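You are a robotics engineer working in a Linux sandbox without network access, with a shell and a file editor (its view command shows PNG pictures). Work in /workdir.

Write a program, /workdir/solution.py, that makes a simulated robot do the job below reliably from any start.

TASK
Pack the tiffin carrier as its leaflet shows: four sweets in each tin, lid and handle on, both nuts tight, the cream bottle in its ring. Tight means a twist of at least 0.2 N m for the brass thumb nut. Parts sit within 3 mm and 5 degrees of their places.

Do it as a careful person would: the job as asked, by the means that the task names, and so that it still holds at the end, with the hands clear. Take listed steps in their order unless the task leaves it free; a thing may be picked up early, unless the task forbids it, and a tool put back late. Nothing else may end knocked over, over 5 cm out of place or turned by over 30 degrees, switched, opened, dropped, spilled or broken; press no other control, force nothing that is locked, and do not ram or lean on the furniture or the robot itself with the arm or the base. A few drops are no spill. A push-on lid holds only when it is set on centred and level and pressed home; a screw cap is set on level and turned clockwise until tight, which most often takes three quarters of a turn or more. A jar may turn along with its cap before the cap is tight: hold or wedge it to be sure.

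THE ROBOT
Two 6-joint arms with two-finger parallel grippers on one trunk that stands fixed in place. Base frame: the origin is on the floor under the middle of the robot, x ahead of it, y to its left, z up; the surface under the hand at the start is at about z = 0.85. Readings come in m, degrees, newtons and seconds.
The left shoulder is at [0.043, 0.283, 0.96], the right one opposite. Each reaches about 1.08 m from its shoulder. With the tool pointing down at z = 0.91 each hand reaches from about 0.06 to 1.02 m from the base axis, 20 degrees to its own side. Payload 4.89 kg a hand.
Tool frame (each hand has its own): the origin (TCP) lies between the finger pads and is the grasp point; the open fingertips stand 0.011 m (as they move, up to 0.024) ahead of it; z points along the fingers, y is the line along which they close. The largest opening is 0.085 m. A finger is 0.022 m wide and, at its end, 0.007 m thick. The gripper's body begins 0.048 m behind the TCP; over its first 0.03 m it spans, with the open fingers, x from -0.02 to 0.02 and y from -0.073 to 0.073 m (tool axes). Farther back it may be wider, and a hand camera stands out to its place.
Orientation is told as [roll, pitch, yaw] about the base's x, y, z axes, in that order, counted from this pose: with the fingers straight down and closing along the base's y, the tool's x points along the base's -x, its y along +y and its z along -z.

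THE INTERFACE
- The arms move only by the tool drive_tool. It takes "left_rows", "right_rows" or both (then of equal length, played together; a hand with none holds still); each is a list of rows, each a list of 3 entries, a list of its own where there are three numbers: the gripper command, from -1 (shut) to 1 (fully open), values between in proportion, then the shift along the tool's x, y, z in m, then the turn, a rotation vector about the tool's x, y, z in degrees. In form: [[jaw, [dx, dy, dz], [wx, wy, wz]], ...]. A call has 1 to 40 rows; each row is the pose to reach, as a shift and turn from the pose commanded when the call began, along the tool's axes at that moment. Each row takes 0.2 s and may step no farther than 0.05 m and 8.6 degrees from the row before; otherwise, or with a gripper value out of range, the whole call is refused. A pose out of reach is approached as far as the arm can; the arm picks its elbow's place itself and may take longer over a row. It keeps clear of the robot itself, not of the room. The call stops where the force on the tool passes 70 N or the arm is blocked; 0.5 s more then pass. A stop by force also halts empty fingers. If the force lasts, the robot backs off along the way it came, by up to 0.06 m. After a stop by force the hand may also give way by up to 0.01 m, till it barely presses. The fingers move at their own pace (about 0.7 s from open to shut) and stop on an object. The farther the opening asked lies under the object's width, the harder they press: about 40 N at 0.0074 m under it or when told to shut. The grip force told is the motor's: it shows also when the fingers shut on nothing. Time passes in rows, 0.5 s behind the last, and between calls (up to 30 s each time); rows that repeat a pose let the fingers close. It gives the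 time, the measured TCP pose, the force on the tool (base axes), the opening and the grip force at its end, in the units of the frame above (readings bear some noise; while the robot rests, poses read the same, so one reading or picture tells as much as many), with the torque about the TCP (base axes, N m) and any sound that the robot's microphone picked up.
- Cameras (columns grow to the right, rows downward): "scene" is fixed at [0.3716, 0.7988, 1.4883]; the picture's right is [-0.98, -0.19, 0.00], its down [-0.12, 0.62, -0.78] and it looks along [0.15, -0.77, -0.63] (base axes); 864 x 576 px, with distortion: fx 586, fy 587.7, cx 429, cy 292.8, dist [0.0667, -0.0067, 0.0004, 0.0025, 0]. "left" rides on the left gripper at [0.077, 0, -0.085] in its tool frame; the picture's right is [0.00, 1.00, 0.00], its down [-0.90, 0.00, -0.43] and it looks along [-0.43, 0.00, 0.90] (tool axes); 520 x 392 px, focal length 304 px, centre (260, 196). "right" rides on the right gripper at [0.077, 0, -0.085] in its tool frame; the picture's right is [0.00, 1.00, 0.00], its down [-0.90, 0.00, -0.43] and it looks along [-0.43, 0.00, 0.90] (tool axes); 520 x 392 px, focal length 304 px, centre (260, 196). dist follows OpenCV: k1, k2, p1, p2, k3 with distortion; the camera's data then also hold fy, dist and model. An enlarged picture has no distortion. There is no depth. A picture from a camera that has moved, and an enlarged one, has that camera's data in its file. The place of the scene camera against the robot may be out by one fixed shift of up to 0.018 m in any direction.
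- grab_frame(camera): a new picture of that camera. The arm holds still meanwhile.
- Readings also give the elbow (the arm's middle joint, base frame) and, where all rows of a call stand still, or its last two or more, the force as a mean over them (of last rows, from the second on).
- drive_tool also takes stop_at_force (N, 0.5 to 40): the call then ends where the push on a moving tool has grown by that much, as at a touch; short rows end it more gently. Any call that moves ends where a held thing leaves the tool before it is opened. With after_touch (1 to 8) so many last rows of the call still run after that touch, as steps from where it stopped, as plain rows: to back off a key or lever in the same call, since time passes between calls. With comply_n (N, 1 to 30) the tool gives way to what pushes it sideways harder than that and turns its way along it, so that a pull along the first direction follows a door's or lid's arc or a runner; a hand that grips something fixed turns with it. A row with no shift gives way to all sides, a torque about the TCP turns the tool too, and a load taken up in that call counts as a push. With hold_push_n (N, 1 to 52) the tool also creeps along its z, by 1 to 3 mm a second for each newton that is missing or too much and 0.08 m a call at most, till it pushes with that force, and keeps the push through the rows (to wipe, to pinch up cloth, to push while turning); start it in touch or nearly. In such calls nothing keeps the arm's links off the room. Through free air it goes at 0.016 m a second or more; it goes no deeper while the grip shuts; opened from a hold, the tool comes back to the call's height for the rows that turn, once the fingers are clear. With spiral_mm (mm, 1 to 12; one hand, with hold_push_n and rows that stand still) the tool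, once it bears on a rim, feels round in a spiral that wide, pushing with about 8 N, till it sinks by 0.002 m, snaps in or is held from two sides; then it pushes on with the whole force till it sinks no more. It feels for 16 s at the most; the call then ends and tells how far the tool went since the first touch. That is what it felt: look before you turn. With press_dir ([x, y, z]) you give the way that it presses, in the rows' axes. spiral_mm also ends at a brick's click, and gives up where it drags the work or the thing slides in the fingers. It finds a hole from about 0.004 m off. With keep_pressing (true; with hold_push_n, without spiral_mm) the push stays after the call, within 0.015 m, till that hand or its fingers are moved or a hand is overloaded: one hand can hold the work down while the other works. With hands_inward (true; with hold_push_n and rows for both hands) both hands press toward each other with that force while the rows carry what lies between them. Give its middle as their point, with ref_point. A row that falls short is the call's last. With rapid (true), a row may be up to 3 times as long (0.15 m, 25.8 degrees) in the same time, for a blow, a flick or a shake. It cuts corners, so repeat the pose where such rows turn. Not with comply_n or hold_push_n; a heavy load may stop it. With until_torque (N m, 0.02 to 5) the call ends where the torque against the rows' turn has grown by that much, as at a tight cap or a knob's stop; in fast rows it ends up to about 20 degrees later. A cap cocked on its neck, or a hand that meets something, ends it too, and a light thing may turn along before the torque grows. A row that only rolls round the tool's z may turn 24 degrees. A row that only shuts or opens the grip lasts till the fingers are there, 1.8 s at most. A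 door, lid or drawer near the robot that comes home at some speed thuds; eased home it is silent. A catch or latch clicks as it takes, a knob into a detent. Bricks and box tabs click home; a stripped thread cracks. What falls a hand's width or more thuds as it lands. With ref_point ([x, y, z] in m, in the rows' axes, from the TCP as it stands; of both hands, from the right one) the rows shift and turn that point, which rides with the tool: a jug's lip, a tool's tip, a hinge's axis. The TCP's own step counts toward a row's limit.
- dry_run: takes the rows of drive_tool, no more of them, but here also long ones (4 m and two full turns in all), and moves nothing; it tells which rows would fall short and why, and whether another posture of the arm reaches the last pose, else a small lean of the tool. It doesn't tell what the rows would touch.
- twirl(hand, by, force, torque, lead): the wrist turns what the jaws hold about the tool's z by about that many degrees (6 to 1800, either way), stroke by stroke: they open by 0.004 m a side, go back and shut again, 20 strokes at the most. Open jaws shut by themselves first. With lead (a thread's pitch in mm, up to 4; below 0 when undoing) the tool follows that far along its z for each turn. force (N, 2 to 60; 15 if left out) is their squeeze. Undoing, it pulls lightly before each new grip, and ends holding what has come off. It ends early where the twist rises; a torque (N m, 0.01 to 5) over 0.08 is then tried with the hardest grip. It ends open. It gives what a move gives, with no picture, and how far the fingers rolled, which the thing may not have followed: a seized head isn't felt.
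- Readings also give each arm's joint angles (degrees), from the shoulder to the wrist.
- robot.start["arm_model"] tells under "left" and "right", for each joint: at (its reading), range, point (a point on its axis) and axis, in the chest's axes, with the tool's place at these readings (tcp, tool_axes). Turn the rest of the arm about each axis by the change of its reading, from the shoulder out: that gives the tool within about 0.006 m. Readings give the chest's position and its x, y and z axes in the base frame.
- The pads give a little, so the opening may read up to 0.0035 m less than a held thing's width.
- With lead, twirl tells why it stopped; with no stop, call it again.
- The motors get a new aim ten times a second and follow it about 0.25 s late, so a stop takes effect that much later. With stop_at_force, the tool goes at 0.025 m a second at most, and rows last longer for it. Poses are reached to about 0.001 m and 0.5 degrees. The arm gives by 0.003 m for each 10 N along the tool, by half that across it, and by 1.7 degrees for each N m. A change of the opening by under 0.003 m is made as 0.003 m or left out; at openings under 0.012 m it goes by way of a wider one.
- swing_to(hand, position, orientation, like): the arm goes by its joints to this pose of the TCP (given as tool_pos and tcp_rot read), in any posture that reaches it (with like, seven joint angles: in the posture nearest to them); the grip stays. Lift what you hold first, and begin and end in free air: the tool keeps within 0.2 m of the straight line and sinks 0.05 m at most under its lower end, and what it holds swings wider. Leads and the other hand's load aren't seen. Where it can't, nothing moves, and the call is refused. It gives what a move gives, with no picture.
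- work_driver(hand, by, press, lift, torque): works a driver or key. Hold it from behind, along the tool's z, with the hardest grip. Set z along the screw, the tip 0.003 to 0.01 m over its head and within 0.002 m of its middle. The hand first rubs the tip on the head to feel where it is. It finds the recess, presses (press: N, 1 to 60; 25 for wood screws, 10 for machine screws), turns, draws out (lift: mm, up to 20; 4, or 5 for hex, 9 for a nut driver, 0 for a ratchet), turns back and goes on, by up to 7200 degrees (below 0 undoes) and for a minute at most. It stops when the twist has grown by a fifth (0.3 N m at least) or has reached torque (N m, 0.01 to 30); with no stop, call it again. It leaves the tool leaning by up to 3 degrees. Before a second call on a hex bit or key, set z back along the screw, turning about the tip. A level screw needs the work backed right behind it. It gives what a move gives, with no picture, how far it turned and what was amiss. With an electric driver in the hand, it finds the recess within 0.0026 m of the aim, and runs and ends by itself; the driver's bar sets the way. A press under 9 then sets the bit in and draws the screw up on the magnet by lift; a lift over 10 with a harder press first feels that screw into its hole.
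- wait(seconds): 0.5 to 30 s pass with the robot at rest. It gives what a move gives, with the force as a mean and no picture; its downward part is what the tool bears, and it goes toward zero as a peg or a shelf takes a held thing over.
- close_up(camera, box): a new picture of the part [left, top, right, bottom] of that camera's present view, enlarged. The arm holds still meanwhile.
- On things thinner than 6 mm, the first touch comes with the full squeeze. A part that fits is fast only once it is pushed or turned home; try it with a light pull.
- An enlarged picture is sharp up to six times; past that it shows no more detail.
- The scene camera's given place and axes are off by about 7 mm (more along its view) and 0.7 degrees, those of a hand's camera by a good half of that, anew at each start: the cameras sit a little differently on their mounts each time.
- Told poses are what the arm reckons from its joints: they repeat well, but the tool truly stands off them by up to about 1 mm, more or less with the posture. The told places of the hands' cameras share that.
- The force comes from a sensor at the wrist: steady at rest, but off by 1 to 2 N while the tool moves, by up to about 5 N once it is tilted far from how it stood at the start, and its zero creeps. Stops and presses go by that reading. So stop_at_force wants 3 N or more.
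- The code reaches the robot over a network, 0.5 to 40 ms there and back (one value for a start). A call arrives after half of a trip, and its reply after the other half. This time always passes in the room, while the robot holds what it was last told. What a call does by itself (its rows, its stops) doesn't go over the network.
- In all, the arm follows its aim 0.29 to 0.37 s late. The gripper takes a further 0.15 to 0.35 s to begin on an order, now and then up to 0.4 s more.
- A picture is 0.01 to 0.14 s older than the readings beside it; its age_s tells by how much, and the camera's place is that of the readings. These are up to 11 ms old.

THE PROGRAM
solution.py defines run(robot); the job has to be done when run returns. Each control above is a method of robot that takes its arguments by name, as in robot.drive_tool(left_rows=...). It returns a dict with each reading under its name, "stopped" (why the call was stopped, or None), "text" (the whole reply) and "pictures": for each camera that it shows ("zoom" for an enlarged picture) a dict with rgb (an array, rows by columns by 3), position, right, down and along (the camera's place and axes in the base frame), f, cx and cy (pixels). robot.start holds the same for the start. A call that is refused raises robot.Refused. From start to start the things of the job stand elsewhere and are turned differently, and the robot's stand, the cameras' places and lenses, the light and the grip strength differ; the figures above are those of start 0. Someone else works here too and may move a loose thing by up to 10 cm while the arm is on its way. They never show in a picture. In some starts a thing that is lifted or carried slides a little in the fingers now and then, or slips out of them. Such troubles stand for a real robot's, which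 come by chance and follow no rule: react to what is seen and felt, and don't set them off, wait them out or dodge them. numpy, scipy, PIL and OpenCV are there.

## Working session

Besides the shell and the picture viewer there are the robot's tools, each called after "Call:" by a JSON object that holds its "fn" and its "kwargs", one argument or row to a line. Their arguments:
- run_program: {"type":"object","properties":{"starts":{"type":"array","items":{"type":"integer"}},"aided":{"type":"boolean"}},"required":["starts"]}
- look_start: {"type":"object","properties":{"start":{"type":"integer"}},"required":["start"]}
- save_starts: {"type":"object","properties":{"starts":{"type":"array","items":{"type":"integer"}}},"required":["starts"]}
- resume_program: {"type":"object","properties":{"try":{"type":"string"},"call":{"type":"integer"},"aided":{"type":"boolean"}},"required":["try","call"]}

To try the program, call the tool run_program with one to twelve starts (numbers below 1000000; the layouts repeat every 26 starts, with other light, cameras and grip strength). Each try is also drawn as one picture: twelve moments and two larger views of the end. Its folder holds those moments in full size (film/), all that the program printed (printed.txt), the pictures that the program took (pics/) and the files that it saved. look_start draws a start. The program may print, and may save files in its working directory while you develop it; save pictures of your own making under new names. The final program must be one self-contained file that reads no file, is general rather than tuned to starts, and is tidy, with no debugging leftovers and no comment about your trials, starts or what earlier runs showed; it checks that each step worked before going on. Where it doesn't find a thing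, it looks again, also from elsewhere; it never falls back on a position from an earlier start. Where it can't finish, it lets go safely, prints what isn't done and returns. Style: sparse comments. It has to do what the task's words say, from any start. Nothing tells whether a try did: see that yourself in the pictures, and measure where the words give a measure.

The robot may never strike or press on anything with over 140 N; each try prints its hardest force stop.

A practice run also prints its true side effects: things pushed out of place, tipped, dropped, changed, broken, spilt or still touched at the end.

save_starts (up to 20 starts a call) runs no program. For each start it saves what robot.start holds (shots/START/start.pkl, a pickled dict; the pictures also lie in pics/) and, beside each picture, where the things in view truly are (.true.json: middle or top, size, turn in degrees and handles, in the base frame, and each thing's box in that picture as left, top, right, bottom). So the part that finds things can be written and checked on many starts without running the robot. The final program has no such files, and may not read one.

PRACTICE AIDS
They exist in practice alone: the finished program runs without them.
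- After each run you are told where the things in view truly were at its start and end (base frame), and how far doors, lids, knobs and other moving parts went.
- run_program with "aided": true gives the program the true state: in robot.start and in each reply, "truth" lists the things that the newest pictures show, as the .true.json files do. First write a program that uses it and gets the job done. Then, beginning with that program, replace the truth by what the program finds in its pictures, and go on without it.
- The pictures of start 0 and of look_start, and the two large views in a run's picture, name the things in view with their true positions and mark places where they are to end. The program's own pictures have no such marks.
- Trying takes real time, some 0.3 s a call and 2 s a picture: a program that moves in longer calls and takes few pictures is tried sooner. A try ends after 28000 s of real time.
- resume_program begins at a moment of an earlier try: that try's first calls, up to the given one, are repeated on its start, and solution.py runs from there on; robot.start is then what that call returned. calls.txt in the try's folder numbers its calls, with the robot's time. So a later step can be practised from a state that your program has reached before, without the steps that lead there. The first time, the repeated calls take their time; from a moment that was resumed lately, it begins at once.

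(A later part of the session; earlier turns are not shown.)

```bash
cd /workdir; cat src/20_vision.py src/25_parts.py
```

```text
# ---------------------------------------------------------------- pictures

def fingertip(opening):
    return np.interp(opening / MM, [5, 20, 36, 45, 60, 85], [24, 23.8, 22.7, 21.5, 18.9, 10.6]) * MM


def gripper_boxes(opening):
    """The hand as boxes (x0, x1, y0, y1, z0, z1) in the tool frame: first the fingers, then the rest."""
    h, tip = opening / MM / 2, fingertip(opening) / MM
    finger = [(-11, 11, h, h + 7, tip - 38, tip), (-8, 8, h, h + 14, tip - 45, tip - 8),
              (-19.5, 19.5, h + 3, h + 21, tip - 62, tip - 37), (-14, 14, h + 3, h + 36, tip - 62, tip - 41),
              (-14, 14, h + 3, min(60 + h / 3, 74), -90, tip - 60)]
    mirrored = [(a, b, -d, -c, e, f) for a, b, c, d, e, f in finger]
    body = [(-20, 20, -42, 42, -110, -48), (-38, 38, -38, 38, -200, -98), (-55, -29, -17, 17, -118, -82),
            (38, 96, -14, 14, -125, -82)]
    return np.array(finger + mirrored + body) * MM


def corners(boxes):
    return np.array([corner for box in boxes.reshape(-1, 3, 2) for corner in itertools.product(*box)])


class View:
    """A picture from a hand camera, with the camera's mounting error corrected."""

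    def __init__(self, picture, fix, opening):
        u, _, vt = np.linalg.svd(np.column_stack([picture['right'], picture['down'], picture['along']]))
        self.told = Pose(picture['position'], u @ vt)
        self.rgb, self.focal = np.ascontiguousarray(picture['rgb']), picture['f']
        self.centre = vec(picture['cx'], picture['cy']) - 0.5
        self.correct(fix)
        self.cache = {}
        self.clear = np.zeros(self.rgb.shape[:2], np.uint8)
        self.clear[3:-3, 3:-3] = 1
        tool = self.told @ MOUNT.inverse()
        for box in gripper_boxes(opening)[:10]:
            self.hide(tool(corners(box)))

    def hide(self, points):
        outline = cv2.convexHull(np.clip(self.project(points), -9000, 9000).astype(np.int32))
        cv2.fillConvexPoly(self.clear, outline, 0)
        cv2.polylines(self.clear, [outline], True, 0, max(int(2 * MM * self.scale(points.mean(0))), 1))

    def without(self, solids):
        view = copy.copy(self)
        view.clear = self.clear.copy()
        for solid in solids:
            view.hide(solid)
        return view

    def correct(self, fix):
        self.camera = self.told @ correction(fix)

    def project(self, points):
        d = self.camera.local(points)
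        return self.centre + self.focal * d[..., :2] / np.maximum(d[..., 2:], 0.01)

    def scale(self, point):
        """Pixels to the metre at this point."""
        return self.focal / max(self.camera.local(point)[2], 0.01)

    def sample(self, image, pixels, border=cv2.BORDER_CONSTANT):
        flat = pixels.reshape(-1, 2).astype(np.float32)
        padded = np.zeros((-(-len(flat) // 1024) * 1024 or 1024, 2), np.float32)
        padded[:len(flat)] = flat
        values = cv2.remap(image, padded.reshape(-1, 1024, 2), None, cv2.INTER_LINEAR, borderMode=border)
        return values.reshape(len(padded), -1)[:len(flat)].reshape(pixels.shape[:-1] + image.shape[2:])

    def sees(self, points):
        return self.sample(self.clear, self.project(points)) > 0

    def patch(self, point, radius):
        """The part of the picture around a point, at two pixels to the millimetre."""
        zoom, size = 2 / MM / self.scale(point), int(4 * radius / MM)
        shift = size / 2 - zoom * self.project(point)
        warp = np.c_[zoom * np.eye(2), shift]
        part = copy.copy(self)
        smooth = cv2.GaussianBlur(self.rgb, (0, 0), 0.4 / zoom) if zoom < 0.8 else self.rgb
        part.rgb = cv2.warpAffine(smooth, warp, (size, size), flags=cv2.INTER_CUBIC, borderMode=cv2.BORDER_REPLICATE)
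        part.clear = cv2.warpAffine(self.clear, warp, (size, size), flags=cv2.INTER_NEAREST)
        part.focal, part.centre, part.cache = self.focal * zoom, self.centre * zoom + shift, {}
        return part

    def cue(self, name):
        if name not in self.cache:
            rgb = self.rgb.astype(np.float32)
            r, g, b = np.moveaxis(rgb, 2, 0)
            level = rgb.mean(2) + 20
            if name == 'any':
                image = np.dstack([0.7 * np.log(level), (r - g) / level, ((r + g) / 2 - b) / level])
            else:
                image = {'blue': (b - r) / level - 0.5 * np.log(level), 'gold': ((r + g) / 2 - b) / level,
                         'steel': (b - r) / level, 'dark': -np.log(level)}[name][..., None]
            self.cache[name] = image
        return self.cache[name]

    def colours(self):
        """Hue (degrees), saturation and brightness."""
        if 'hsv' not in self.cache:
            self.cache['hsv'] = cv2.cvtColor(cv2.GaussianBlur(self.rgb, (0, 0), 1).astype(np.float32) / 255, cv2.COLOR_RGB2HSV)
        return self.cache['hsv']


def edge_field(image, blur, faint):
    """Edge directions as doubled-angle vectors: of length near one on a crisp edge, zero on plain ground and soft shadows."""
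    def gradient(sigma):
        smooth = cv2.GaussianBlur(image, (0, 0), sigma)
        return np.array([cv2.Sobel(smooth, cv2.CV_32F, *order, scale=blur / 8) for order in ((1, 0), (0, 1))])

    fine, broad = gradient(blur), gradient(4 * blur)
    crisp = np.clip(1.3 - 1.3 * (fine * broad).sum((0, 3)) / ((fine * fine).sum((0, 3)) + 1e-9), 0, 1)
    gx, gy = fine * crisp[..., None]
    xx, yy, xy = (gx * gx).sum(2), (gy * gy).sum(2), (gx * gy).sum(2)
    return np.dstack([yy - xx, -2 * xy]) / (xx + yy + faint ** 2)[..., None]


def doubled(direction):
    x, y = np.moveaxis(unit(direction), -1, 0)
    return np.stack([x * x - y * y, 2 * x * y], -1)


def find_edges(view, pixels, normal, cue, reach):
    """The offset along the normal to the best edge near each pixel, and how strong that edge is."""
    blur = max(1.0, reach / 8)
    margin = int(2 * blur) + 1
    steps = np.arange(-int(reach) - margin, int(reach) + margin + 1)
    sideways = normal[:, ::-1] * [1, -1] * 1.5 * blur
    grid = (pixels[:, None, None] + steps[:, None, None] * normal[:, None, None]
            + vec(-1, 0, 1)[:, None] * sideways[:, None, None])
    slope = np.zeros(grid.shape[:2])
    for k in np.unique(cue):
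        profile = view.sample(view.cue(EDGE_CUES[k]), grid[cue == k], cv2.BORDER_REPLICATE).mean(2)
        fall = -blur * gaussian_filter1d(profile, blur, axis=1, order=1, mode='nearest')
        slope[cue == k] = fall[..., 0] if k else norm(fall)
    peak = (slope >= np.roll(slope, 1, 1)) & (slope >= np.roll(slope, -1, 1)) & (abs(steps) <= reach)
    merit = np.sqrt(np.maximum(slope, 0)) * np.exp(-0.5 * (steps / reach) ** 2) * peak
    best = np.clip(merit.argmax(1), 1, len(steps) - 2)
    before, at, after = (slope[np.arange(len(best)), best + d] for d in (-1, 0, 1))
    offset = steps[best] + np.clip(0.5 * (before - after) / np.minimum(before - 2 * at + after, -1e-9), -1, 1)
    return offset, at * (merit.max(1) > 0)


def observe(shape, pose, view, reach):
    """Pairs the shape's visible edge points with edges of the picture."""
    points, tangent, normal, cue, shown = shape.edges(pose.local(view.camera.p))
    shown = shown & view.sees(pose(points))
    points, tangent, normal, cue = (a[shown] for a in (points, tangent, normal, cue))
    pixels = view.project(pose(points))
    across = unit(view.project(pose(points + 1e-4 * tangent)) - pixels)[:, ::-1] * [1, -1]
    across *= np.where((across * (view.project(pose(points + 1e-4 * normal)) - pixels)).sum(1) < 0, -1, 1)[:, None]
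    offset, strength = find_edges(view, pixels, across, cue, max(reach * view.scale(pose.p), 2.0))
    return points, pixels + offset[:, None] * across, across, strength > 0.012


def misfit(pose, view, points, found, across):
    """Edge errors in metres, and how they change with the pose and with the camera's mounting."""
    world = pose(points)
    d = view.camera.local(world)
    error = ((view.project(world) - found) * across).sum(1) * d[:, 2] / view.focal
    pull = np.column_stack([across, -(across * d[:, :2]).sum(1) / d[:, 2]])
    push = pull @ view.camera.R.T
    return error, np.hstack([push, np.cross(world - pose.p, push), -pull, -np.cross(d, pull)])


def fit(shape, start, views, slack, reaches=(4, 2, 1), axes=np.eye(3), fix=None):
    """Fits a shape to edges in several views. slack: the doubt about start (mm and degrees, in these axes).

    Returns the pose and the share of its edges that were met. A camera correction, if given, is refined in place."""
    size = 6 if fix is None else 12
    doubt = block_diag(axes * slack[:3] * MM, axes * np.radians(slack[3:]), np.eye(3) * 5 * MM, np.eye(3) * 0.012)[:size, :size]
    x = np.zeros(6) if fix is None else np.r_[np.zeros(6), fix]
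    pose, share = start, 0.0
    for reach in np.array(reaches) * MM:
        seen = [observe(shape, pose, view, reach) for view in views]
        good = np.concatenate([s[3] for s in seen])
        if good.sum() < 8:
            return pose, 0.0
        grain = np.concatenate([np.full(len(s[0]), 1 / view.scale(pose.p)) for s, view in zip(seen, views)])
        for _ in range(4):
            error, slope = map(np.concatenate, zip(*(misfit(pose, view, *s[:3]) for s, view in zip(seen, views))))
            width = np.maximum(reach / 4, 0.6 * grain)
            weight = good / (width ** 2 + error ** 2) / 6
            J = slope[:, :size] @ doubt
            x -= doubt @ np.linalg.solve(J.T @ (J * weight[:, None]) + np.eye(size),
                                         J.T @ (weight * error) + np.linalg.solve(doubt, x))
            pose = Pose(start.p + x[:3], Rotation.from_rotvec(x[3:6]).as_matrix() @ start.R)
            if fix is not None:
                fix[:] = x[6:]
                for view in views:
                    view.correct(fix)
        share = np.mean(good & (abs(error) < np.maximum(reach / 2, grain)))
    return pose, share


# ---------------------------------------------------------------- the table from above

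CELL = 2 * MM
GRID = np.stack(np.meshgrid(np.arange(0.16, 1.0, CELL), np.arange(-0.7, 0.7, CELL), [0.0]), -1)[:, :, 0]


def from_above(view, image, z):
    pixels = view.project(GRID + z * UP)
    return view.sample(image, pixels, cv2.BORDER_REPLICATE), view.sample(view.clear, pixels)


def mean_map(maps):
    total = sum(image * clear[..., None] for image, clear in maps)
    return (total / np.maximum(sum(clear for _, clear in maps), 1)[..., None]).astype(np.float32)


class Map:
    """Several views laid over each other at a chosen height."""

    def __init__(self, views):
        self.views, self.levels = views, {}

    def edges(self, z):
        if z not in self.levels:
            maps = [from_above(view, view.cue('any'), z) for view in self.views]
            fields = [(edge_field(image, 0.7, 0.03), cv2.erode(clear, np.ones((5, 5)))) for image, clear in maps]
            self.levels[z] = cv2.GaussianBlur(mean_map(fields), (0, 0), 0.8)
        return self.levels[z]

    def colour(self, test, z):
        maps = [from_above(view, test(view.colours()).astype(np.float32), z) for view in self.views]
        return mean_map([(image[..., None], clear) for image, clear in maps])[..., 0]

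    def match(self, shape, yaws, base=BOARD):
        """For every cell, how well the shape fits there at its best yaw, and that yaw."""
        points, tangent = shape.edges(10 * UP)[:2]
        levels = np.round(points[:, 2] / (8 * MM))
        half = int(norm(points[:, :2]).max() / CELL) + 2
        scores = np.zeros((len(yaws),) + GRID.shape[:2], np.float32)
        for score, yaw in zip(scores, yaws):
            cells = np.round(points @ spin(yaw).T / CELL).astype(int) + half
            for level in np.unique(levels):
                at = levels == level
                field = self.edges(round(base + points[at, 2].mean(), 3))
                kernel = np.zeros((2 * half + 1, 2 * half + 1, 2), np.float32)
                np.add.at(kernel, (cells[at, 1], cells[at, 0]), doubled((tangent[at] @ spin(yaw).T)[:, :2]) / len(points))
                score += sum(cv2.filter2D(field[..., c], -1, kernel[..., c]) for c in (0, 1))
        return scores.max(0), np.array(yaws)[scores.argmax(0)]


def tint(low, high, pale, strong=1.01, dark=0.08):
    """A test for pixels whose hue lies from low to high and whose saturation lies from pale to strong."""
    return lambda hsv: (((hsv[..., 0] - low) % 360 <= high - low) & (hsv[..., 1] >= pale) & (hsv[..., 1] < strong)
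                        & (hsv[..., 2] > dark))


WOOD = tint(20, 48, 0.27, dark=0.2)
BLUE = tint(180, 250, 0.15)
PURPLE = tint(250, 320, 0.25)
GREEN = tint(62, 150, 0.35)
RED = tint(-20, 12, 0.45)
AMBER = tint(22, 56, 0.42)
BRASS = tint(32, 70, 0.72, dark=0.02)
WHITE = tint(0, 360, 0, 0.33, 0.33)
PALE = tint(0, 360, 0, 0.33, 0.15)
GREY = tint(0, 360, 0, 0.4, 0)


def peaks(score, spacing, least):
    """Cells of local best scores, the best first."""
    rows, columns = np.nonzero((score == maximum_filter(score, int(spacing / CELL))) & (score > least))
    return sorted(zip(rows, columns), key=lambda cell: -score[cell])


STANCES = [(turn(heading(yaw) * tilt) @ UP, odds)
           for tilt, step, odds in ((0, 360, 1), (24, 30, 0.65), (48, 30, 0.65), (86, 15, 0.9), (180, 360, 0.8))
           for yaw in range(0, 360, step)]


class Board:
    """The wooden board; its middle and axes are those of pose."""

    def __init__(self, scene):
        wood = (scene.colour(WOOD, BOARD) > 0.4).astype(np.float32)
        size = np.round(2 * BOARD_HALF / CELL).astype(int)
        cover = cv2.boxFilter(wood, -1, (size[0], size[1]), borderType=cv2.BORDER_CONSTANT)
        if cover.max() < 0.35:
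            raise Trouble('the board was not seen')
        start = Pose(GRID[np.unravel_index(cover.argmax(), cover.shape)] + BOARD * UP)
        self.pose, _ = fit(BOARD_EDGE, start, scene.views, (15, 15, 0.01, 0.01, 0.01, 3), (25, 12, 5))

    def inset(self, points):
        """How far inside the board's edge the points lie."""
        return (BOARD_HALF - abs(self.pose.local(points)[..., :2])).min(-1)

    def outward(self, point):
        """The way out over the nearest edge."""
        local = self.pose.local(point)[:2]
        k = np.argmin(BOARD_HALF - abs(local))
        return self.pose.R[:, k] * np.sign(local[k])

    def stances(self, spot):
        """Ways in which a small part may rest near this spot: its axis, the ground's height and how likely that is."""
        inset, out = self.inset(spot), self.outward(spot)
        for ground, possible in ((BOARD, inset > -15 * MM), (TABLE, inset < 15 * MM)):
            for axis, odds in STANCES if possible else ():
                leans_on_edge = ground == TABLE and inset > -32 * MM and unit(axis * LEVEL) @ out > 0.8
                yield axis, ground, max(odds, 0.95 * leans_on_edge)


# ---------------------------------------------------------------- parts

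def pinch(point, closing, approach, bite, width):
    """The tool pose whose fingertips pass this point by bite when they hold something this wide."""
    return Pose(point + approach * (bite - fingertip(width)), np.column_stack([np.cross(closing, approach), closing, approach]))


class Hold:
    """A way to hold a thing: the tool's pose, the thing's width there and the openings to come in and to grip with."""

    def __init__(self, pose, width, gap, pinched, cost):
        self.pose, self.width, self.cost = pose, width * MM, cost
        self.open, self.shut = (width + gap) * MM, max(width - pinched, 0) * MM


class Kind:
    small = soft = False

    def __init__(self, name, shape, solids):
        self.name, self.shape, self.solids = name, shape, solids
        self.body = np.vstack(solids)
        self.boxes = np.array([np.column_stack([solid.min(0), solid.max(0)]).ravel() for solid in solids])
        self.middle = (self.body.min(0) + self.body.max(0)) / 2
        self.radius = norm(self.body - self.middle).max()


class Layer(Kind):
    """A part that slides down the rods. It comes to rest with its base at seat; its holes begin at eyelet."""

    def __init__(self, name, shape, solids, seat, eyelet, grips, hue=None):
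        super().__init__(name, shape, solids)
        self.seat, self.eyelet, self.grips, self.hue = seat * MM, eyelet * MM, grips, hue

    def holds(self, pose):
        for point, across, bite, width, gap, cost in self.grips:
            for closing in (heading(across), -heading(across)):
                yield Hold(pose @ pinch(vec(*point) * MM, closing, -UP, bite * MM, width * MM), width, gap, 10, cost)


class Small(Kind):
    """A round part with a colour test for each face. Its grips (height, width, bite) are for standing and for lying."""
    small = True

    def __init__(self, name, shape, paints, grips, pinched, steady):
        super().__init__(name, shape, [turned(shape.profile / MM)])
        self.paints, self.grips, self.pinched, self.steady = paints, grips, pinched, steady
        self.soft = shape in (SWEET, PUDDING)

    def odds(self, axis, usual):
        """How likely this stance is: a sweet seldom stands on its head, while a nut readily leans on its rim."""
        if self.soft and axis[2] < -0.5:
            return 0.75 * usual
        return 1 if self.shape is NUT and 40 < tilt_of(axis) < 50 else usual

    def squashed(self, direction, width):
        """This kind as it looks between fingers that are this far apart."""
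        kind = copy.copy(self)
        if self.soft:
            kind.shape = copy.copy(self.shape)
            kind.shape.strain = np.eye(3) - np.outer(direction, direction) * np.interp(width / MM, [20, 30.5, 32], [0.42, 0.095, 0])
        return kind

    def closings(self, pose):
        """Lines along which the fingers may close, with their costs. A lying sweet that is taken askew turns in them."""
        if not 13 <= pose.tilt <= 165:
            return [(heading(yaw), 0) for yaw in range(0, 360, 10)]
        across = map(heading, bearing(pose.axis) + vec(90, -90, 75, -75, 105, -105))
        across = [unit(line - pose.axis * (pose.axis @ line)) for line in across]
        askew = map(heading, range(0, 360, 20)) if self.soft and pose.tilt > 60 else ()
        return [(line, 60 * abs(line[2])) for line in across] + [(line, 120 + 60 * abs(line @ pose.axis)) for line in askew]

    def holds(self, pose):
        upright = pose.tilt < 13
        height, width, bite = self.grips[0 if upright else -1]
        point = pose.p + pose.axis * (height * MM - self.shape.height / 2)
        for (closing, cost), pitch in itertools.product(self.closings(pose), (0, 15, -15) if upright else range(-45, 46, 5)):
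            approach = turn(closing * pitch) @ unit(closing * closing[2] - UP)
            slant = np.degrees(np.arccos(np.clip(-approach @ pose.axis, -1, 1)))
            for shallow, aside, gap in itertools.product((0, 3), (0, 5), (11, 7)):
                tool = pinch(point, closing, approach, (bite - shallow) * MM, width * MM)
                tool = tool.shifted(tool.R[:, 0] * np.copysign(aside * MM, tool.R[2, 0] + 1e-6))
                extra = (slant / 3 + 0.6 * aside) * (8 if upright else 1) + 2 * shallow + (11 - gap)
                yield Hold(tool, width, gap, self.pinched, cost + extra)


def metal(hsv):
    return GREY(hsv) | WOOD(hsv)


def gleam(hsv):
    return BRASS(hsv) | (hsv[..., 2] > 0.8)


WALL_GRIPS = [(61 * heading(side * (90 + off)) + 48 * UP, side * (90 + off), 21, 3, 22, abs(off) / 3)
              for side in (1, -1) for off in range(-40, 41, 10)]
TINS = [Layer(f'{colour} tin', TIN, TIN_SOLIDS, 6 + 44 * k, 35, WALL_GRIPS, hue)
        for k, (colour, hue) in enumerate((('green', 76), ('yellow', 43), ('pink', 20)))]
COVER = Layer('lid', LID, LID_SOLIDS, 136.7, 6, [((0, 0, 19.8), off, 8.3, 50, 14, abs(off) / 5) for off in range(-90, 90, 15)])
YOKE = Layer('handle', HANDLE, HANDLE_SOLIDS, 146.2, 0,
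             [((x, 0, 51), 90, bite, 16, 18, 19 - bite + abs(x)) for x in (0, 12, -12) for bite in (19, 14, 9)])
BASE = Kind('frame', FRAME, FRAME_SOLIDS)
SWEETS = [Small('coconut pudding', PUDDING, [GREEN, GREEN, GREEN, PALE], [(18, 33, 9)], 1.4, 20),
          Small('golden yolk sweet', SWEET, [WHITE, WHITE, AMBER, AMBER], [(18, 33, 9)], 1.4, 20),
          Small('flower dumpling', SWEET, [GREY, metal, PURPLE, PURPLE], [(18, 33, 9)], 1.4, 20)]
THUMB_NUT = Small('thumb nut', NUT, [BRASS, gleam] * 2 + [BRASS] * 3, [(10, 26.5, 6.5), (10, 26.5, 7.5)], 7, 20)
CREAM = Small('cream bottle', BOTTLE, [WHITE, WHITE, WHITE, RED, RED], [(66, 20.5, 9), (40, 30, 11)], 4, 5)
SMALL = SWEETS + [THUMB_NUT, CREAM]


class Thing:
    def __init__(self, kind, pose, score=1.0):
        self.kind, self.pose, self.score = kind, pose, score

    @property
    def middle(self):
        return self.pose(self.kind.middle)

    @property
    def body(self):
        return self.pose(self.kind.body)


def fit_large(shape, start, views, slack, axes=np.eye(3), swing=90):
    """Fits a large part. Only the lugs tell how a tin or the lid is turned, so they are sought up to swing either way."""
    pose, share = fit(shape, start, views, slack, (6, 3, 1.5), axes)
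    if shape in (TIN, LID):
        ears, step = (TIN_LUGS, 90) if shape is TIN else (LID_LUGS, 4)
        fits = [(fit(ears, pose.spun(yaw), views, (0.3, 0.3, 0.3, 0.2, 0.2, 2), (3, 1)), yaw)
                for yaw in wrap(np.arange(0, 180, step), 180) if abs(yaw) <= swing]
        (pose, _), _ = max(fits, key=lambda entry: entry[0][1] - 0.03 * (entry[1] != 0))
    return fit(shape, pose, views, (2, 2, 2, 2, 2, 2), (1.5, 0.8)) if share else (pose, share)


def wall_hue(pose, views):
    wall, hues = turned([(59, 20), (59, 32)]), [45.0]
    for view in views:
        facing = (unit(pose.local(view.camera.p) - wall) * unit(wall * LEVEL)).sum(1) > 0.35
        hues.extend(view.sample(view.colours(), view.project(pose(wall[facing & view.sees(pose(wall))])))[:, 0])
    return np.median(wrap(np.array(hues) - 60)) + 60


def tell_apart(tins, kinds, views):
    """Shares these kinds out among the tins by the hues of their walls, which the light may shift all together."""
    hues = [wall_hue(tin.pose, views) for tin in tins]
    best = min(itertools.permutations(kinds, len(tins)),
               key=lambda order: sum(min(abs(kind.hue - hue), 35) ** 2 for kind, hue in zip(order, hues)))
    for tin, kind in zip(tins, best):
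        tin.kind = kind


def likeness(kind, pose, patches, shifts, blur):
    """How much the pictures look like this small part, by edges and colours, for each shift of its pose."""
    edges, faces = np.zeros((2, len(shifts))), np.zeros((len(kind.paints), 2, len(shifts)))
    for view in patches:
        eye = pose.local(view.camera.p)
        offsets = (view.project(pose.p + shifts) - view.project(pose.p))[:, None]
        points, tangent, _, _, shown = kind.shape.edges(eye)
        pixels = view.project(pose(points[shown]))
        along = doubled(view.project(pose(points[shown] + 1e-4 * tangent[shown])) - pixels)
        if blur not in view.cache:
            field = cv2.GaussianBlur(edge_field(view.cue('any'), 1.0, 0.02), (0, 0), 2 * blur)
            view.cache[blur] = np.dstack([field * view.clear[..., None], view.clear.astype(np.float32)])
        found = view.sample(view.cache[blur], pixels + offsets)
        edges += (found[..., :2] * along).sum((1, 2)), found[..., 2].sum(1) * 0.7 + 15
        for total, test, points, area in zip(faces, kind.paints, *kind.shape.skin(eye)):
            if test not in view.cache:
                view.cache[test] = np.dstack([test(view.colours()) * view.clear, view.clear]).astype(np.float32)
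            if area.any():
                pixels = view.project(pose(points[area > 0]))
                total += (area[area > 0] @ view.sample(view.cache[test], pixels + offsets)).T
    weight = np.sqrt(faces[:, 1]) + 1e-9
    return edges[0] / edges[1] * (faces[:, 0] / weight).sum(0) / weight.sum(0)


def lattice(reach, first=vec(1, 0, 0), second=vec(0, 1, 0)):
    steps = np.arange(-reach, reach + 1e-6, 2 * MM)
    return np.array([a * first + b * second for a in steps for b in steps])


def best_guess(kind, guesses, views, shifts, axes=np.eye(3)):
    """Of the guesses (pose, odds, slack) at a small part, each tried at all shifts, the one that fits the views best."""
    middle = guesses[0][0].p
    patches = [view.patch(middle, kind.radius + abs(shifts).max() + 14 * MM) for view in views]
    if not any((kind.paints[-2](view.colours()) * view.clear).sum() > 20 for view in patches):
        return Thing(kind, guesses[0][0], 0)
    ranked, found = [], []
    for pose, odds, slack in guesses:
        score = likeness(kind, pose, patches, shifts, 1.0)
        ranked.append((odds * score.max(), pose.shifted(shifts[score.argmax()]), odds, slack))
    ranked.sort(key=lambda entry: -entry[0])
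    tried = collections.Counter()
    for score, guess, odds, slack in ranked:
        tried[round(guess.tilt)] += 1
        if not found or score > 0.65 * ranked[0][0] and tried[round(guess.tilt)] <= 2:
            pose, _ = fit(kind.shape, guess, patches, slack, (2.5, 1.5), axes)
            found.append(Thing(kind, pose, odds * likeness(kind, pose, patches, np.zeros((1, 3)), 0.5)[0]))
    return max(found, key=lambda thing: thing.score)


def identify(spot, views, stances, kinds=SMALL, reach=10 * MM):
    """The small part, and its pose, that best explains what the views show near a spot."""
    found, stances = [], list(stances)
    for kind in kinds:
        guesses = [(Pose([*spot[:2], ground + kind.shape.depth(axis)], turn(lean_of(axis))), kind.odds(axis, odds),
                    (2, 2, 0.7, 0.5, 0.5, 0.5) if odds == 1 else (2, 2, 1.5, 8, 8, 8)) for axis, ground, odds in stances]
        found.append(best_guess(kind, guesses, views, lattice(reach)))
    return max(found, key=lambda thing: thing.score)


def topped(sweet, views):
    """Whether the middle of a sweet's top is coloured. This tells it from an empty ring on a steel floor."""
    top = sweet.pose(lattice(2 * MM) + UP * sweet.kind.shape.height / 2)
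    return all(np.median(view.sample(view.colours(), view.project(top))[:, 1]) > 0.24 for view in views)
```

```bash
cd /workdir; cat src/30_arm.py src/40_cell.py
```

```text
# ---------------------------------------------------------------- arms

ROOMY = 15 * MM


def room(boxes, pose, points):
    """The least distance, up to ROOMY, from the points to boxes that ride with pose."""
    local = pose.local(points)
    low, high = boxes[:, ::2], boxes[:, 1::2]
    local = local[((local > low.min(0) - ROOMY) & (local < high.max(0) + ROOMY)).all(1), None]
    return norm(np.maximum(np.maximum(low - local, local - high), 0)).min(initial=ROOMY)


class Arm:
    """One arm with its gripper and camera. load is the thing it holds, posed in the tool frame."""

    def __init__(self, robot, side):
        self.robot, self.side = robot, side
        self.sign = 1 if side == 'left' else -1
        self.base = vec(*robot.start['chest position']) + robot.start['arm_model'][side]['point'][0]
        self.focal = robot.start['pictures'][side]['f']
        self.home = Pose([0.4, 0.47 * self.sign, 1.15], DOWN)
        self.fix, self.calibrated = np.zeros(6), False
        self.read(robot.start)
        self.aim = self.pose
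        self.opening, self.steadying = 85 * MM, False
        self.other = self.load = self.hold = self.origin = self.gripped = self.bias = None

    def read(self, reply):
        def get(name):
            return np.array(reply[f'{self.side}_{name}'], float)
        if f'{self.side}_tool_pos' in reply:
            self.pose = Pose(get('tool_pos'), Rotation.from_euler('xyz', get('tcp_rot'), degrees=True).as_matrix() @ DOWN)
            self.force, self.torque = get('force'), get('ft_torque')
            self.width, self.squeeze = float(get('grip_width')), float(get('finger_force'))
        return reply

    @property
    def parked(self):
        return self.aim.gap(self.home)[0] < 0.02

    def azimuth(self, pose):
        reach = (pose.backed(0.242).p - self.base)[:2]
        return bearing(reach) - np.degrees(np.arcsin(min(0.133 / norm(reach), 1)))

    def wrist(self, pose):
        """The middles of the two wrist joints and of the forearm's end."""
        across = heading(self.azimuth(pose) + 90)
        outer = pose.backed(0.242).p
        inner = outer - 0.1 * unit(np.cross(pose.axis, across))
        return np.array([outer, inner, inner - 0.133 * across])

    def wrist_turn(self, pose):
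        return wrap(yaw_and_lean(pose.R)[0] - self.azimuth(pose))

    def stretch(self, pose):
        """The share of the arm's length that this pose needs."""
        return norm(self.wrist(pose)[2] - self.base) / 0.817

    def reaches(self, pose):
        return (0.3 < self.stretch(pose) < 0.985 and abs(self.wrist_turn(pose)) < 165 and pose.p[0] > 0.27
                and pose.axis @ heading(self.azimuth(pose)) > -0.39 and tilt_of(-pose.axis) < 49)

    def effort(self, pose):
        """How awkward a pose is for this arm."""
        if not self.reaches(pose):
            return np.inf
        return abs(self.wrist_turn(pose)) / 25 + 200 * max(self.stretch(pose) - 0.88, 0) + 60 * max(-self.sign * pose.p[1], 0)

    def manages(self, pose):
        """Has the robot itself check a pose that lies near its body or at the end of its reach."""
        if min(pose.p[0], *self.wrist(pose)[:, 0]) > 0.33 and self.stretch(pose) < 0.96 or not self.other.parked:
            return True
        poses = self.path([self.lowered_to_reach(pose.raised(0.1), pose.p[2])], 0.1)[::-3][::-1] + [pose]
        short = re.search(r'fall short: row ([\d, ]+)', self.robot.dry_run(**self.rows(poses))['text'])
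        return not short or int(re.findall(r'\d+', short[1])[-1]) < len(poses) - 1

    def lowered_to_reach(self, pose, lowest):
        while self.stretch(pose) > 0.98 and pose.p[2] > lowest:
            pose = pose.at_height(max(pose.p[2] - 3 * MM, lowest))
        return pose

    def clearance(self, pose, opening, obstacles, load=None):
        wrist = min(norm(obstacles - joint).min() for joint in self.wrist(pose)) - 0.065
        return min(wrist, room(gripper_boxes(opening), pose, obstacles),
                   room(load.kind.boxes, pose @ load.pose, obstacles) if load else ROOMY)

    def droop(self, pose):
        """How far the hand and its load hang below the TCP."""
        points = np.vstack([corners(gripper_boxes(0))] + ([self.load.body] if self.load else []))
        return pose.p[2] - pose(points)[:, 2].min()

    def vantage(self, target, eye, lowest, yaw=0, aside=(0, 0)):
        """A tool pose whose camera looks at the target from eye, or from as near to it as the arm reaches."""
        sight = unit(tool_axes(yaw) @ CAMERA_AXES @ vec(*aside, 1))
        for back in np.arange(0, 0.5, 0.01):
            point = eye + back * unit((vec(0.4, self.base[1], 0) - eye) * LEVEL)
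            point[2] = max(eye[2] - back, min(eye[2], lowest + 0.09))
            R = turn_onto(sight, unit(target - point)) @ tool_axes(yaw)
            pose = Pose(point - R @ CAMERA_AT, R)
            pose = pose.at_height(max(pose.p[2], lowest))
            if self.reaches(pose):
                return pose
        return None

    def path(self, goals, step, start=None):
        """Poses through the goals; the tool turns the way round that the wrist allows."""
        poses, a = [], start or self.aim
        for b in goals:
            ends = [np.r_[q.p, self.azimuth(q) + self.wrist_turn(q), yaw_and_lean(q.R)[1]] for q in (a, b)]
            way = ends[1] - ends[0]
            count = int(max(norm(way[:3]) / step, np.hypot(way[3], norm(way[4:])) / 7.5)) + 1
            for s in ends[0] + np.arange(1, count + 1)[:, None] / count * way:
                poses.append(Pose(s[:3], tool_axes(s[3], s[4:])))
            a = b
        return poses

    def track(self, goal, share):
        """Rows count from the commanded pose, which is not told: follow it, and let the readings pull on it."""
        distance, angle = goal.gap(self.pose)
        share = 1 if distance > 8 * MM or angle > 3 else share
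        self.aim = Pose(goal.p + share * (self.pose.p - goal.p),
                        goal.R @ turn(share * turn_vector(goal.R.T @ self.pose.R)))

    def rows(self, poses):
        jaw, rows, last = float(np.clip(self.opening / 0.0425 - 1, -1, 1)), [], np.zeros(3)
        for pose in poses:
            short = turn_vector(self.aim.R.T @ pose.R)
            last = min(short, short - 360 * unit(short), key=lambda way: norm(way - last))
            rows.append([jaw, self.aim.local(pose.p).tolist(), last.tolist()])
        return {self.side + '_rows': rows}

    def play(self, poses, free=True, **options):
        """Drives through the poses. Returns why the motion was stopped, or None."""
        while poses:
            batch = list(itertools.takewhile(lambda q: self.aim.gap(q)[1] < 170, poses[:40]))
            reply = self.read(self.robot.drive_tool(**self.rows(batch), **options))
            if reply['stopped']:
                self.aim = self.pose
                return reply['stopped']
            self.track(batch[-1], 0.3 * free)
            poses = poses[len(batch):]
            if poses and batch[-1].gap(self.aim)[0] > 8 * MM:
                return 'out of reach'
        return None

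    def move(self, *goals, step=0.045):
        stopped = self.play(self.path(goals + goals[-1:], step))
        distance, angle = goals[-1].gap(self.pose)
        if stopped or distance > 6 * MM or angle > 3:
            raise Trouble(f'the {self.side} arm did not arrive ({stopped or "out of reach"})')

    def touch(self, goal, force=3, step=4 * MM):
        """Moves gently towards the goal. Returns whether something was met on the way."""
        met = bool(self.play(self.path([goal], step), stop_at_force=force))
        if self.load and self.empty():
            raise Trouble(f'the {self.load.kind.name} has slipped')
        return met

    def feel_for_hole(self):
        self.play([self.aim] * 2, hold_push_n=8, spiral_mm=2.5)
        self.aim = self.pose

    def grip(self, opening, rows=5):
        self.opening = opening
        for _ in range(3):
            if not self.play([self.aim] * rows, free=False):
                break

    def twirl(self, angle, torque):
        """Screws down what lies between the jaws. Returns whether they met the torque."""
        rolled, stopped = 0, None
        for _ in range(4):
            if angle - rolled > 20 and not stopped:
                reply = self.read(self.robot.twirl(hand=self.side, by=angle - rolled, force=15, torque=torque, lead=PITCH / MM))
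                rolled, stopped = rolled + abs(reply.get('fingers rolled', 0)), reply['stopped']
        self.aim, self.opening = self.pose, max(self.width, 39 * MM)
        return 'torque asked' in (stopped or '')

    def empty(self):
        """Whether the load is plainly gone; a soft one is too yielding to tell by the opening."""
        return not self.load.kind.soft and self.width < self.opening + 0.8 * MM

    def holds_squarely(self):
        return abs(self.load.pose.p[0]) < 3 * MM and self.load.pose.tilt > 176

    def look(self, box=None):
        if box is None:
            picture = self.robot.grab_frame(camera=self.side)['pictures'][self.side]
        else:
            picture = self.robot.close_up(camera=self.side, box=[int(round(v)) for v in box])['pictures']['zoom']
        return View(picture, self.fix, self.width)

    def look_at(self, point, radius, past_load=True):
        """An enlarged picture of what lies within radius of the point."""
        d = (self.pose @ MOUNT @ correction(self.fix)).local(point)
        half = PICTURE / 2 * np.clip(radius / max(d[2], 0.01) * self.focal / (PICTURE[1] / 2), 1 / 6, 1)
        middle = np.clip(PICTURE / 2 + self.focal * d[:2] / max(d[2], 0.01), half, PICTURE - half)
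        view = self.look(np.r_[middle - half, middle + half])
        return view.without(map(self.pose @ self.load.pose, self.load.kind.solids)) if self.load and past_load else view

    def felt(self):
        """The grip force, as a mean over a few readings."""
        forces = [self.squeeze]
        while len(forces) < 4 and np.mean(forces) > 0.25:
            self.read(self.robot.wait(seconds=0.5))
            forces.append(self.squeeze)
        return np.mean(forces)

    def pinch_gently(self, opening):
        """Closes a little farther each time until the sweet is held. The jaws make no small steps, so they back off."""
        for tighter in np.arange(16) ** 2 * 0.027 * MM:
            self.grip(opening - tighter + 3.5 * MM, rows=1)
            self.grip(opening - tighter)
            if self.felt() > 0.45:
                break

    def take(self, kind, pose, hold):
        self.hold, self.origin, self.load = hold, pose, Thing(kind, self.pose.inverse() @ pose)
        (self.pinch_gently if kind.soft else self.grip)(hold.shut)
        if kind.small:
            self.load.pose.p[1] = 0
            self.gripped = self.load.pose
            self.bias = self.load_seen()[0].p - self.gripped.p

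    def load_seen(self):
        """The load's pose in the tool frame as a new picture shows it, and whether it shows there clearly."""
        kind, tool = self.load.kind, self.pose.R
        pose = self.pose @ (self.gripped if kind.small else self.load.pose)
        view = self.look_at(pose(kind.middle), kind.radius + 10 * MM, past_load=False)
        if kind.small:
            slides = np.outer(np.arange(-4, 11, 2) * MM, tool[:, 2])
            found = best_guess(kind.squashed(tool[:, 1] @ pose.R, self.width), [(pose, 1, (0.4, 0.6, 3, 0.1, 0.1, 0.1))],
                               [view], slides, tool)
            return self.pose.inverse() @ found.pose, found.score > 0.15
        grip = self.pose(UP * 15 * MM)
        starts = [Pose(grip + R @ (pose.p - grip), R @ pose.R) for R in (turn(tool[:, 1] * pitch) for pitch in (0, -6, 6))]
        fits = [fit_large(kind.shape, start, [view], (3, 2, 3, 3, 3, 3), tool, 16) for start in starts]
        pose, share = max(fits, key=lambda entry: entry[1] + 0.04 * (entry is fits[0]))
        return self.pose.inverse() @ pose, share > 0.4

    def regard_load(self):
        """Measures how the load sits in the fingers now."""
        pose, clear = self.load_seen()
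        if self.empty() or not clear:
            raise Trouble(f'the {self.load.kind.name} has slipped')
        self.load.pose = Pose(pose.p - self.bias, self.gripped.R) if self.load.kind.small else pose


# ---------------------------------------------------------------- the work place

POSSIBLE, LIKELY = 0.25, 0.3


def surroundings():
    """Keep-out points in the board's frame: its edge, the leaning leaflet, the appliances beside that and the clutter at both ends."""
    wall = block((0, 0), (-600, 600), (0, 280), step=10)
    beside = np.select([wall[:, 1] < -245 * MM, wall[:, 1] > 235 * MM], [335 * MM, 255 * MM])
    wall[:, 0] = np.maximum(218 * MM + (wall[:, 2] + 8 * MM) * np.tan(np.radians(30)), beside)
    edge = [block((x, x), (-400, 400), (0, 0)) for x in (165, -165)] + [block((-165, 165), (y, y), (0, 0)) for y in (400, -400)]
    ends = [block((0, 250), (515, 515), (0, 130), step=10), block((90, 240), (-530, -422), (18, 18), step=10),
            block((255, 335), (-535, -298), (18, 18), step=10)]
    return np.unique(np.vstack([wall] + edge + ends), axis=0)


def cheapest(options, penalty, allowed=lambda option: True):
    """The allowed (cost, option) that is cheapest once its penalty is added."""
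    best = np.inf, None
    for cost, option in sorted(options, key=lambda entry: entry[0]):
        if cost >= best[0]:
            break
        total = cost + penalty(option)
        if total < best[0] and allowed(option):
            best = total, option
    return best


class Carrier:
    """The frame with what has been packed so far; those things are posed in the frame's own axes."""

    def __init__(self):
        self.pose = None
        self.layers = [Thing(BASE, Pose([0, 0, 0]))]
        self.sweets, self.nuts, self.tight, self.bottle = {}, {}, False, None

    @property
    def top(self):
        return self.layers[-1]

    @property
    def top_pose(self):
        return self.pose @ self.top.pose

    @property
    def height(self):
        return BOARD + max(ROD_TOP, self.top.body[:, 2].max())

    @property
    def free_slots(self):
        return [slot for slot in SLOTS if slot not in self.sweets] if self.top.kind in TINS else []

    @property
    def filling(self):
        return SWEETS[TINS.index(self.top.kind)]

    @property
    def body(self):
        fitted = [thing.body for thing in self.layers + list(self.nuts.values()) + [self.bottle] if thing]
        return self.pose(np.vstack(fitted + [self.top.pose(thing.body) for thing in self.sweets.values()]))

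    @property
    def bare_rods(self):
        return [side for side in (1, -1) if side not in self.nuts]

    def outline(self):
        if self.top.kind in TINS:
            return tin_outline(self.free_slots)
        return HANDLE_ON_LID if self.top.kind is YOKE else self.top.kind.shape

    def carries(self, thing):
        return norm(self.pose.local(thing.middle)[:2]) < 70 * MM

    def follow(self, top):
        """Places the frame under its top layer, which was seen at this pose."""
        frame = top @ self.top.pose.inverse()
        self.pose = Pose([*(top.p - frame.R @ (self.top.pose.p * LEVEL))[:2], BOARD], spin(frame.yaw))

    def measure(self, views, slack=(3, 3, 1, 0.3, 0.3, 2), least=0.4):
        """Fits the top layer, from all round if the carrier seems to have shifted, and then the rods."""
        views = [view.without(self.pose(nut.body) for nut in self.nuts.values()) for view in views]
        top, share = fit(self.outline(), self.top_pose, views, slack, (5, 2.5, 1.2))
        if share < 0.7:
            starts = [top] + [self.top_pose.shifted(7 * MM * heading(yaw)) for yaw in range(0, 360, 60)]
            fits = [fit(self.outline(), start, views, (4, 4, *slack[2:5], 4), (5, 5, 2.5, 1.2)) for start in starts]
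            top, share = max([(top, share)] + [entry for entry in fits if entry[1] > share + 0.12], key=lambda entry: entry[1])
        if share < least:
            raise Trouble('the carrier is not where it was')
        self.follow(top)
        if self.bare_rods:
            rods = rods_outline(np.clip(self.top.body[:, 2].max() / MM + 2, 120, 166), self.bare_rods)
            self.pose, _ = fit(rods, self.pose, views, (0.8, 0.8, 0.3, 0.01, 0.01, 0.5), (2.5, 1.2))
        if self.top.kind is not BASE:
            self.top.pose = self.pose.inverse() @ top


class Cell:
    """Knows where things are, and moves the arms among them."""

    def __init__(self, robot):
        self.arms = [Arm(robot, 'left'), Arm(robot, 'right')]
        self.arms[0].other, self.arms[1].other = self.arms[::-1]
        self.carrier, self.loose, self.board, self.surveys = Carrier(), [], None, 0

    def obstacles(self, near, radius=0.4, without=None):
        if self.board is None:
            return vec(0, 0, 0)[None]
        groups = [self.board.pose(SURROUNDINGS)] + [thing.body for thing in self.loose if thing is not without and thing.score > POSSIBLE]
        points = np.vstack(groups + ([self.carrier.body] if self.carrier.pose else []))
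        return points[norm((points - near)[:, :2]) < radius]

    def route(self, arm, goal, pull):
        """Up, across and down, drawn in towards the arm's base by pull; lower where the arm would not reach."""
        ends = arm.aim, goal
        height = self.carrier.height + 14 * MM + max(map(arm.droop, ends))
        inward = [q.shifted(pull * unit((arm.base - q.p) * LEVEL)) for q in ends if pull]
        high = [q.at_height(max(q.p[2], height)) for q in (arm.aim, *inward, goal)]
        return [arm.lowered_to_reach(q, min(q.p[2] for q in ends)) for q in high[:1] + arm.path(high[1:], 0.04, high[0])]

    def park(self, arm):
        if not arm.parked and not arm.steadying:
            self.travel(arm, arm.home)

    def go(self, arm, goal, opening=None):
        self.park(arm.other)
        if opening is not None:
            arm.opening = opening
        self.travel(arm, goal)

    def travel(self, arm, goal):
        obstacles = self.obstacles((arm.aim.p + goal.p) / 2, norm(goal.p - arm.aim.p) / 2 + 0.5)

        def tightness(route):
            least = min(arm.clearance(q, max(arm.width, arm.opening), obstacles, arm.load) for q in route[1:-1] or route)
            return 1 / least - 1 / ROOMY if least > 2.5 * MM else np.inf

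        _, route = cheapest([(200 * pull, self.route(arm, goal, pull)) for pull in (0, 0.06, 0.12, 0.2)], tightness)
        if route is None:
            raise Trouble('there is no free way')
        up = route[:1] * 2 if route[0].p[2] > arm.aim.p[2] + MM else []
        over = route[-1:] * 2 if route[-1].p[2] > goal.p[2] + MM else []
        arm.move(*up, *route[1:-1], *over, goal)

    def view_from(self, arm, target, eye, **options):
        """Takes the camera to eye, or as near as it gets. Returns whether it came there."""
        pose = arm.vantage(target, eye, self.carrier.height + 40 * MM, **options)
        self.park(arm.other)
        if pose is None or not arm.manages(pose):
            return False
        try:
            self.go(arm, pose, None if arm.load else 85 * MM)
        except Trouble:
            return False
        return True

    def circle_round(self, arm, target, radius, count=3, without=None):
        """Enlarged views of the target from several sides where nothing stands in the way."""
        obstacles, views = self.obstacles(target, 0.25, without) - target, []
        height = max(self.carrier.height + 0.12 - target[2], 0.2)
        eyes = [vec(-back, side, height) for back, side in ((0.1, 0.1), (0.03, 0), (0.1, -0.1), (0.02, 0.13), (0.02, -0.13), (0.16, 0))]

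        def hidden(eye):
            along = obstacles @ unit(eye)
            return np.sum((along > 20 * MM) & (norm(np.cross(obstacles, unit(eye))) < 15 * MM)) > 40

        chosen = sorted(eyes, key=hidden)[:count]
        for eye in sorted(chosen, key=lambda eye: eye[1] * np.sign(target[1] - arm.aim.p[1])):
            if self.view_from(arm, target, target + eye):
                views.append(arm.look_at(target, radius))
        if not views:
            raise Trouble('a view is out of reach')
        return views

    def prepare(self):
        """Finds the board, and corrects each hand camera's mounting by looking at a tin from all round."""
        views = []
        for arm in self.arms:
            arm.move(arm.vantage(vec(0.54, 0.24 * arm.sign, BOARD), vec(0.42, 0.24 * arm.sign, 1.40), 1.2))
            views.append(arm.look())
        scene = Map(views)
        self.board = Board(scene)
        score, yaws = scene.match(TIN, range(0, 180, 10))
        cells = peaks(score * (self.board.inset(GRID) > -0.1), 0.1, 0.2)[:3]
        tins = [Pose(GRID[cell] + BOARD * UP, spin(yaws[cell])) for cell in cells]
        for arm in self.arms:
            tins.sort(key=lambda tin: norm(tin.p - self.board.pose(vec(0, 0.2 * arm.sign, 0))))
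            arm.calibrated = arm.calibrated or any(self.calibrate(arm, tin) for tin in tins)
            if not arm.calibrated:
                raise Trouble('no tin was seen')

    def calibrate(self, arm, tin):
        target, views = tin.p + 0.03 * UP, []
        for yaw, back, height, aside in ((0, 0.08, 0.40, (-0.4 * arm.sign, -0.25)), (-75, 0.06, 0.31, (0, 0)),
                                         (-60, 0.13, 0.27, (-0.3, -0.2)), (0, 0.05, 0.28, (0, 0)), (0, 0.24, 0.25, (0, 0)),
                                         (60, 0.13, 0.27, (0.3, -0.2)), (75, 0.06, 0.31, (0, 0))):
            if self.view_from(arm, target, target - back * heading(yaw) + height * UP, yaw=yaw, aside=aside):
                views.append(arm.look_at(target, 0.085))
        arm.fix[:] = 0
        tin, _ = fit(Outline(TIN_RIM), tin, views, (10, 10, 3, 2, 2, 0.01), (12, 6, 3), fix=arm.fix)
        return fit(TIN, tin, views, (3, 3, 3, 2, 2, 10), (4, 2, 1, 0.6), fix=arm.fix)[1] > 0.7

    def survey(self):
        """Looks over the whole board, each time from somewhere else, and lists what lies about."""
        views, tiles = [], []
        dx, dy = ((0, 0), (-0.03, 0.06), (0.02, -0.05))[self.surveys % 3]
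        self.surveys += 1
        for arm in sorted(self.arms, key=lambda arm: arm.parked):
            for back, ahead, side in ((-0.16, -0.07, 0.08), (0.05, 0.11, 0.08), (0.05, 0.11, 0.36), (-0.16, -0.07, 0.36)):
                y = (side + dy) * arm.sign
                if self.view_from(arm, self.board.pose(vec(ahead, y, 0)), self.board.pose(vec(back + dx, y, 0.38))):
                    views.append(arm.look())
                    tiles += [arm.look((x, y, x + 200, y + 151)) for x in (0, 160, 320) for y in (0, 120, 240)]
        scene = Map(views)
        known = [thing.pose.p for thing in self.loose if thing.kind.small and thing.score > LIKELY]
        self.board, self.loose = Board(scene), []
        free = (self.board.inset(GRID) > -0.12) & (abs(self.board.pose.local(GRID)[..., 0]) < 0.245)
        self.find_large(scene, tiles, free)
        self.find_small(scene, tiles, free, known)

    def find_large(self, scene, tiles, free):
        def find(shape, yaws, area, base=BOARD):
            score, yaw = scene.match(shape, yaws, base)
            cell = np.unravel_index((score * area).argmax(), area.shape)
            if score[cell] < 0.3:
                return None
            pose = Pose(GRID[cell] + base * UP, spin(yaw[cell]))
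            views = [view for view in tiles if view.sees(pose(shape.table[:, :3])).mean() > 0.4]
            pose, share = fit_large(shape, pose, views or scene.views, (4, 4, 3, 3, 3, 5))
            return pose if share > 0.35 else None

        def claim(body):
            outline = cv2.convexHull(np.round((body[:, :2] - GRID[0, 0, :2]) / CELL).astype(np.int32))
            free[cv2.dilate(cv2.fillConvexPoly(np.zeros(free.shape, np.uint8), outline, 1), np.ones((5, 5))) > 0] = False

        carrier = self.carrier
        if carrier.top.kind is not BASE:
            top = carrier.top_pose
            near = norm((GRID - top.p) * LEVEL) < 0.13
            carrier.follow(find(carrier.outline(), top.yaw + np.arange(-40, 41, 5), near, top.p[2]) or top)
            claim(carrier.pose(FRAME_SOLIDS[0]))
        for kind in (TINS + [COVER, YOKE])[len(carrier.layers) - 1:]:
            if kind is YOKE and carrier.top.kind is BASE:
                frame = find(FRAME, range(45, 136, 5), free)
                if not frame:
                    raise Trouble('the frame was not seen')
                carrier.follow(frame)
                claim(frame(FRAME_SOLIDS[0]))
            pose = find(kind.shape, range(0, 180, 4 if kind is YOKE else 10), free)
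            if pose:
                self.loose.append(Thing(kind, pose))
                for solid in kind.solids:
                    claim(pose(solid))
        for solid in FRAME_SOLIDS:
            claim(carrier.pose(solid))
        tell_apart([thing for thing in self.loose if thing.kind in TINS], TINS[len(carrier.layers) - 1:], scene.views)

    def stances(self, spot):
        for tin in [thing.pose for thing in self.loose if thing.kind in TINS] + [self.carrier.top_pose] * (self.carrier.top.kind in TINS):
            if norm(tin.local(spot)[:2]) < 52 * MM:
                return [(axis, tin.p[2] + (9 if odds == 1 else 12) * MM, odds) for axis, odds in STANCES]
        return list(self.board.stances(spot))

    def find_small(self, scene, tiles, free, known):
        """Examines round outlines, red caps and the places where things were seen before."""
        caps = cv2.GaussianBlur(scene.colour(RED, BOARD + BOTTLE.height), (0, 0), 2)
        cells = peaks(caps * free, 0.045, 0.5)[:2] + peaks(scene.match(ROUND, [0])[0] * free, 0.045, 0.04)[:28]
        spots, found = [GRID[cell] + (BOARD + 12 * MM) * UP for cell in cells], []
        spots += [spot for spot in known if all(norm((spot - other) * LEVEL) > 8 * MM for other in spots)]
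        for spot in spots:
            views = [view for view in tiles if view.sees(spot + lattice(2 * MM)[::2] * 7).all()]
            views.sort(key=lambda view: norm(view.camera.p - spot))
            if views:
                found.append(identify(spot, views[:6], self.stances(spot)))
        for thing in sorted(found, key=lambda thing: -thing.score):
            if thing.score > 0.12 and all(norm(thing.middle - other.middle) > 20 * MM for other in self.loose):
                self.loose.append(thing)


SURROUNDINGS = surroundings()
```

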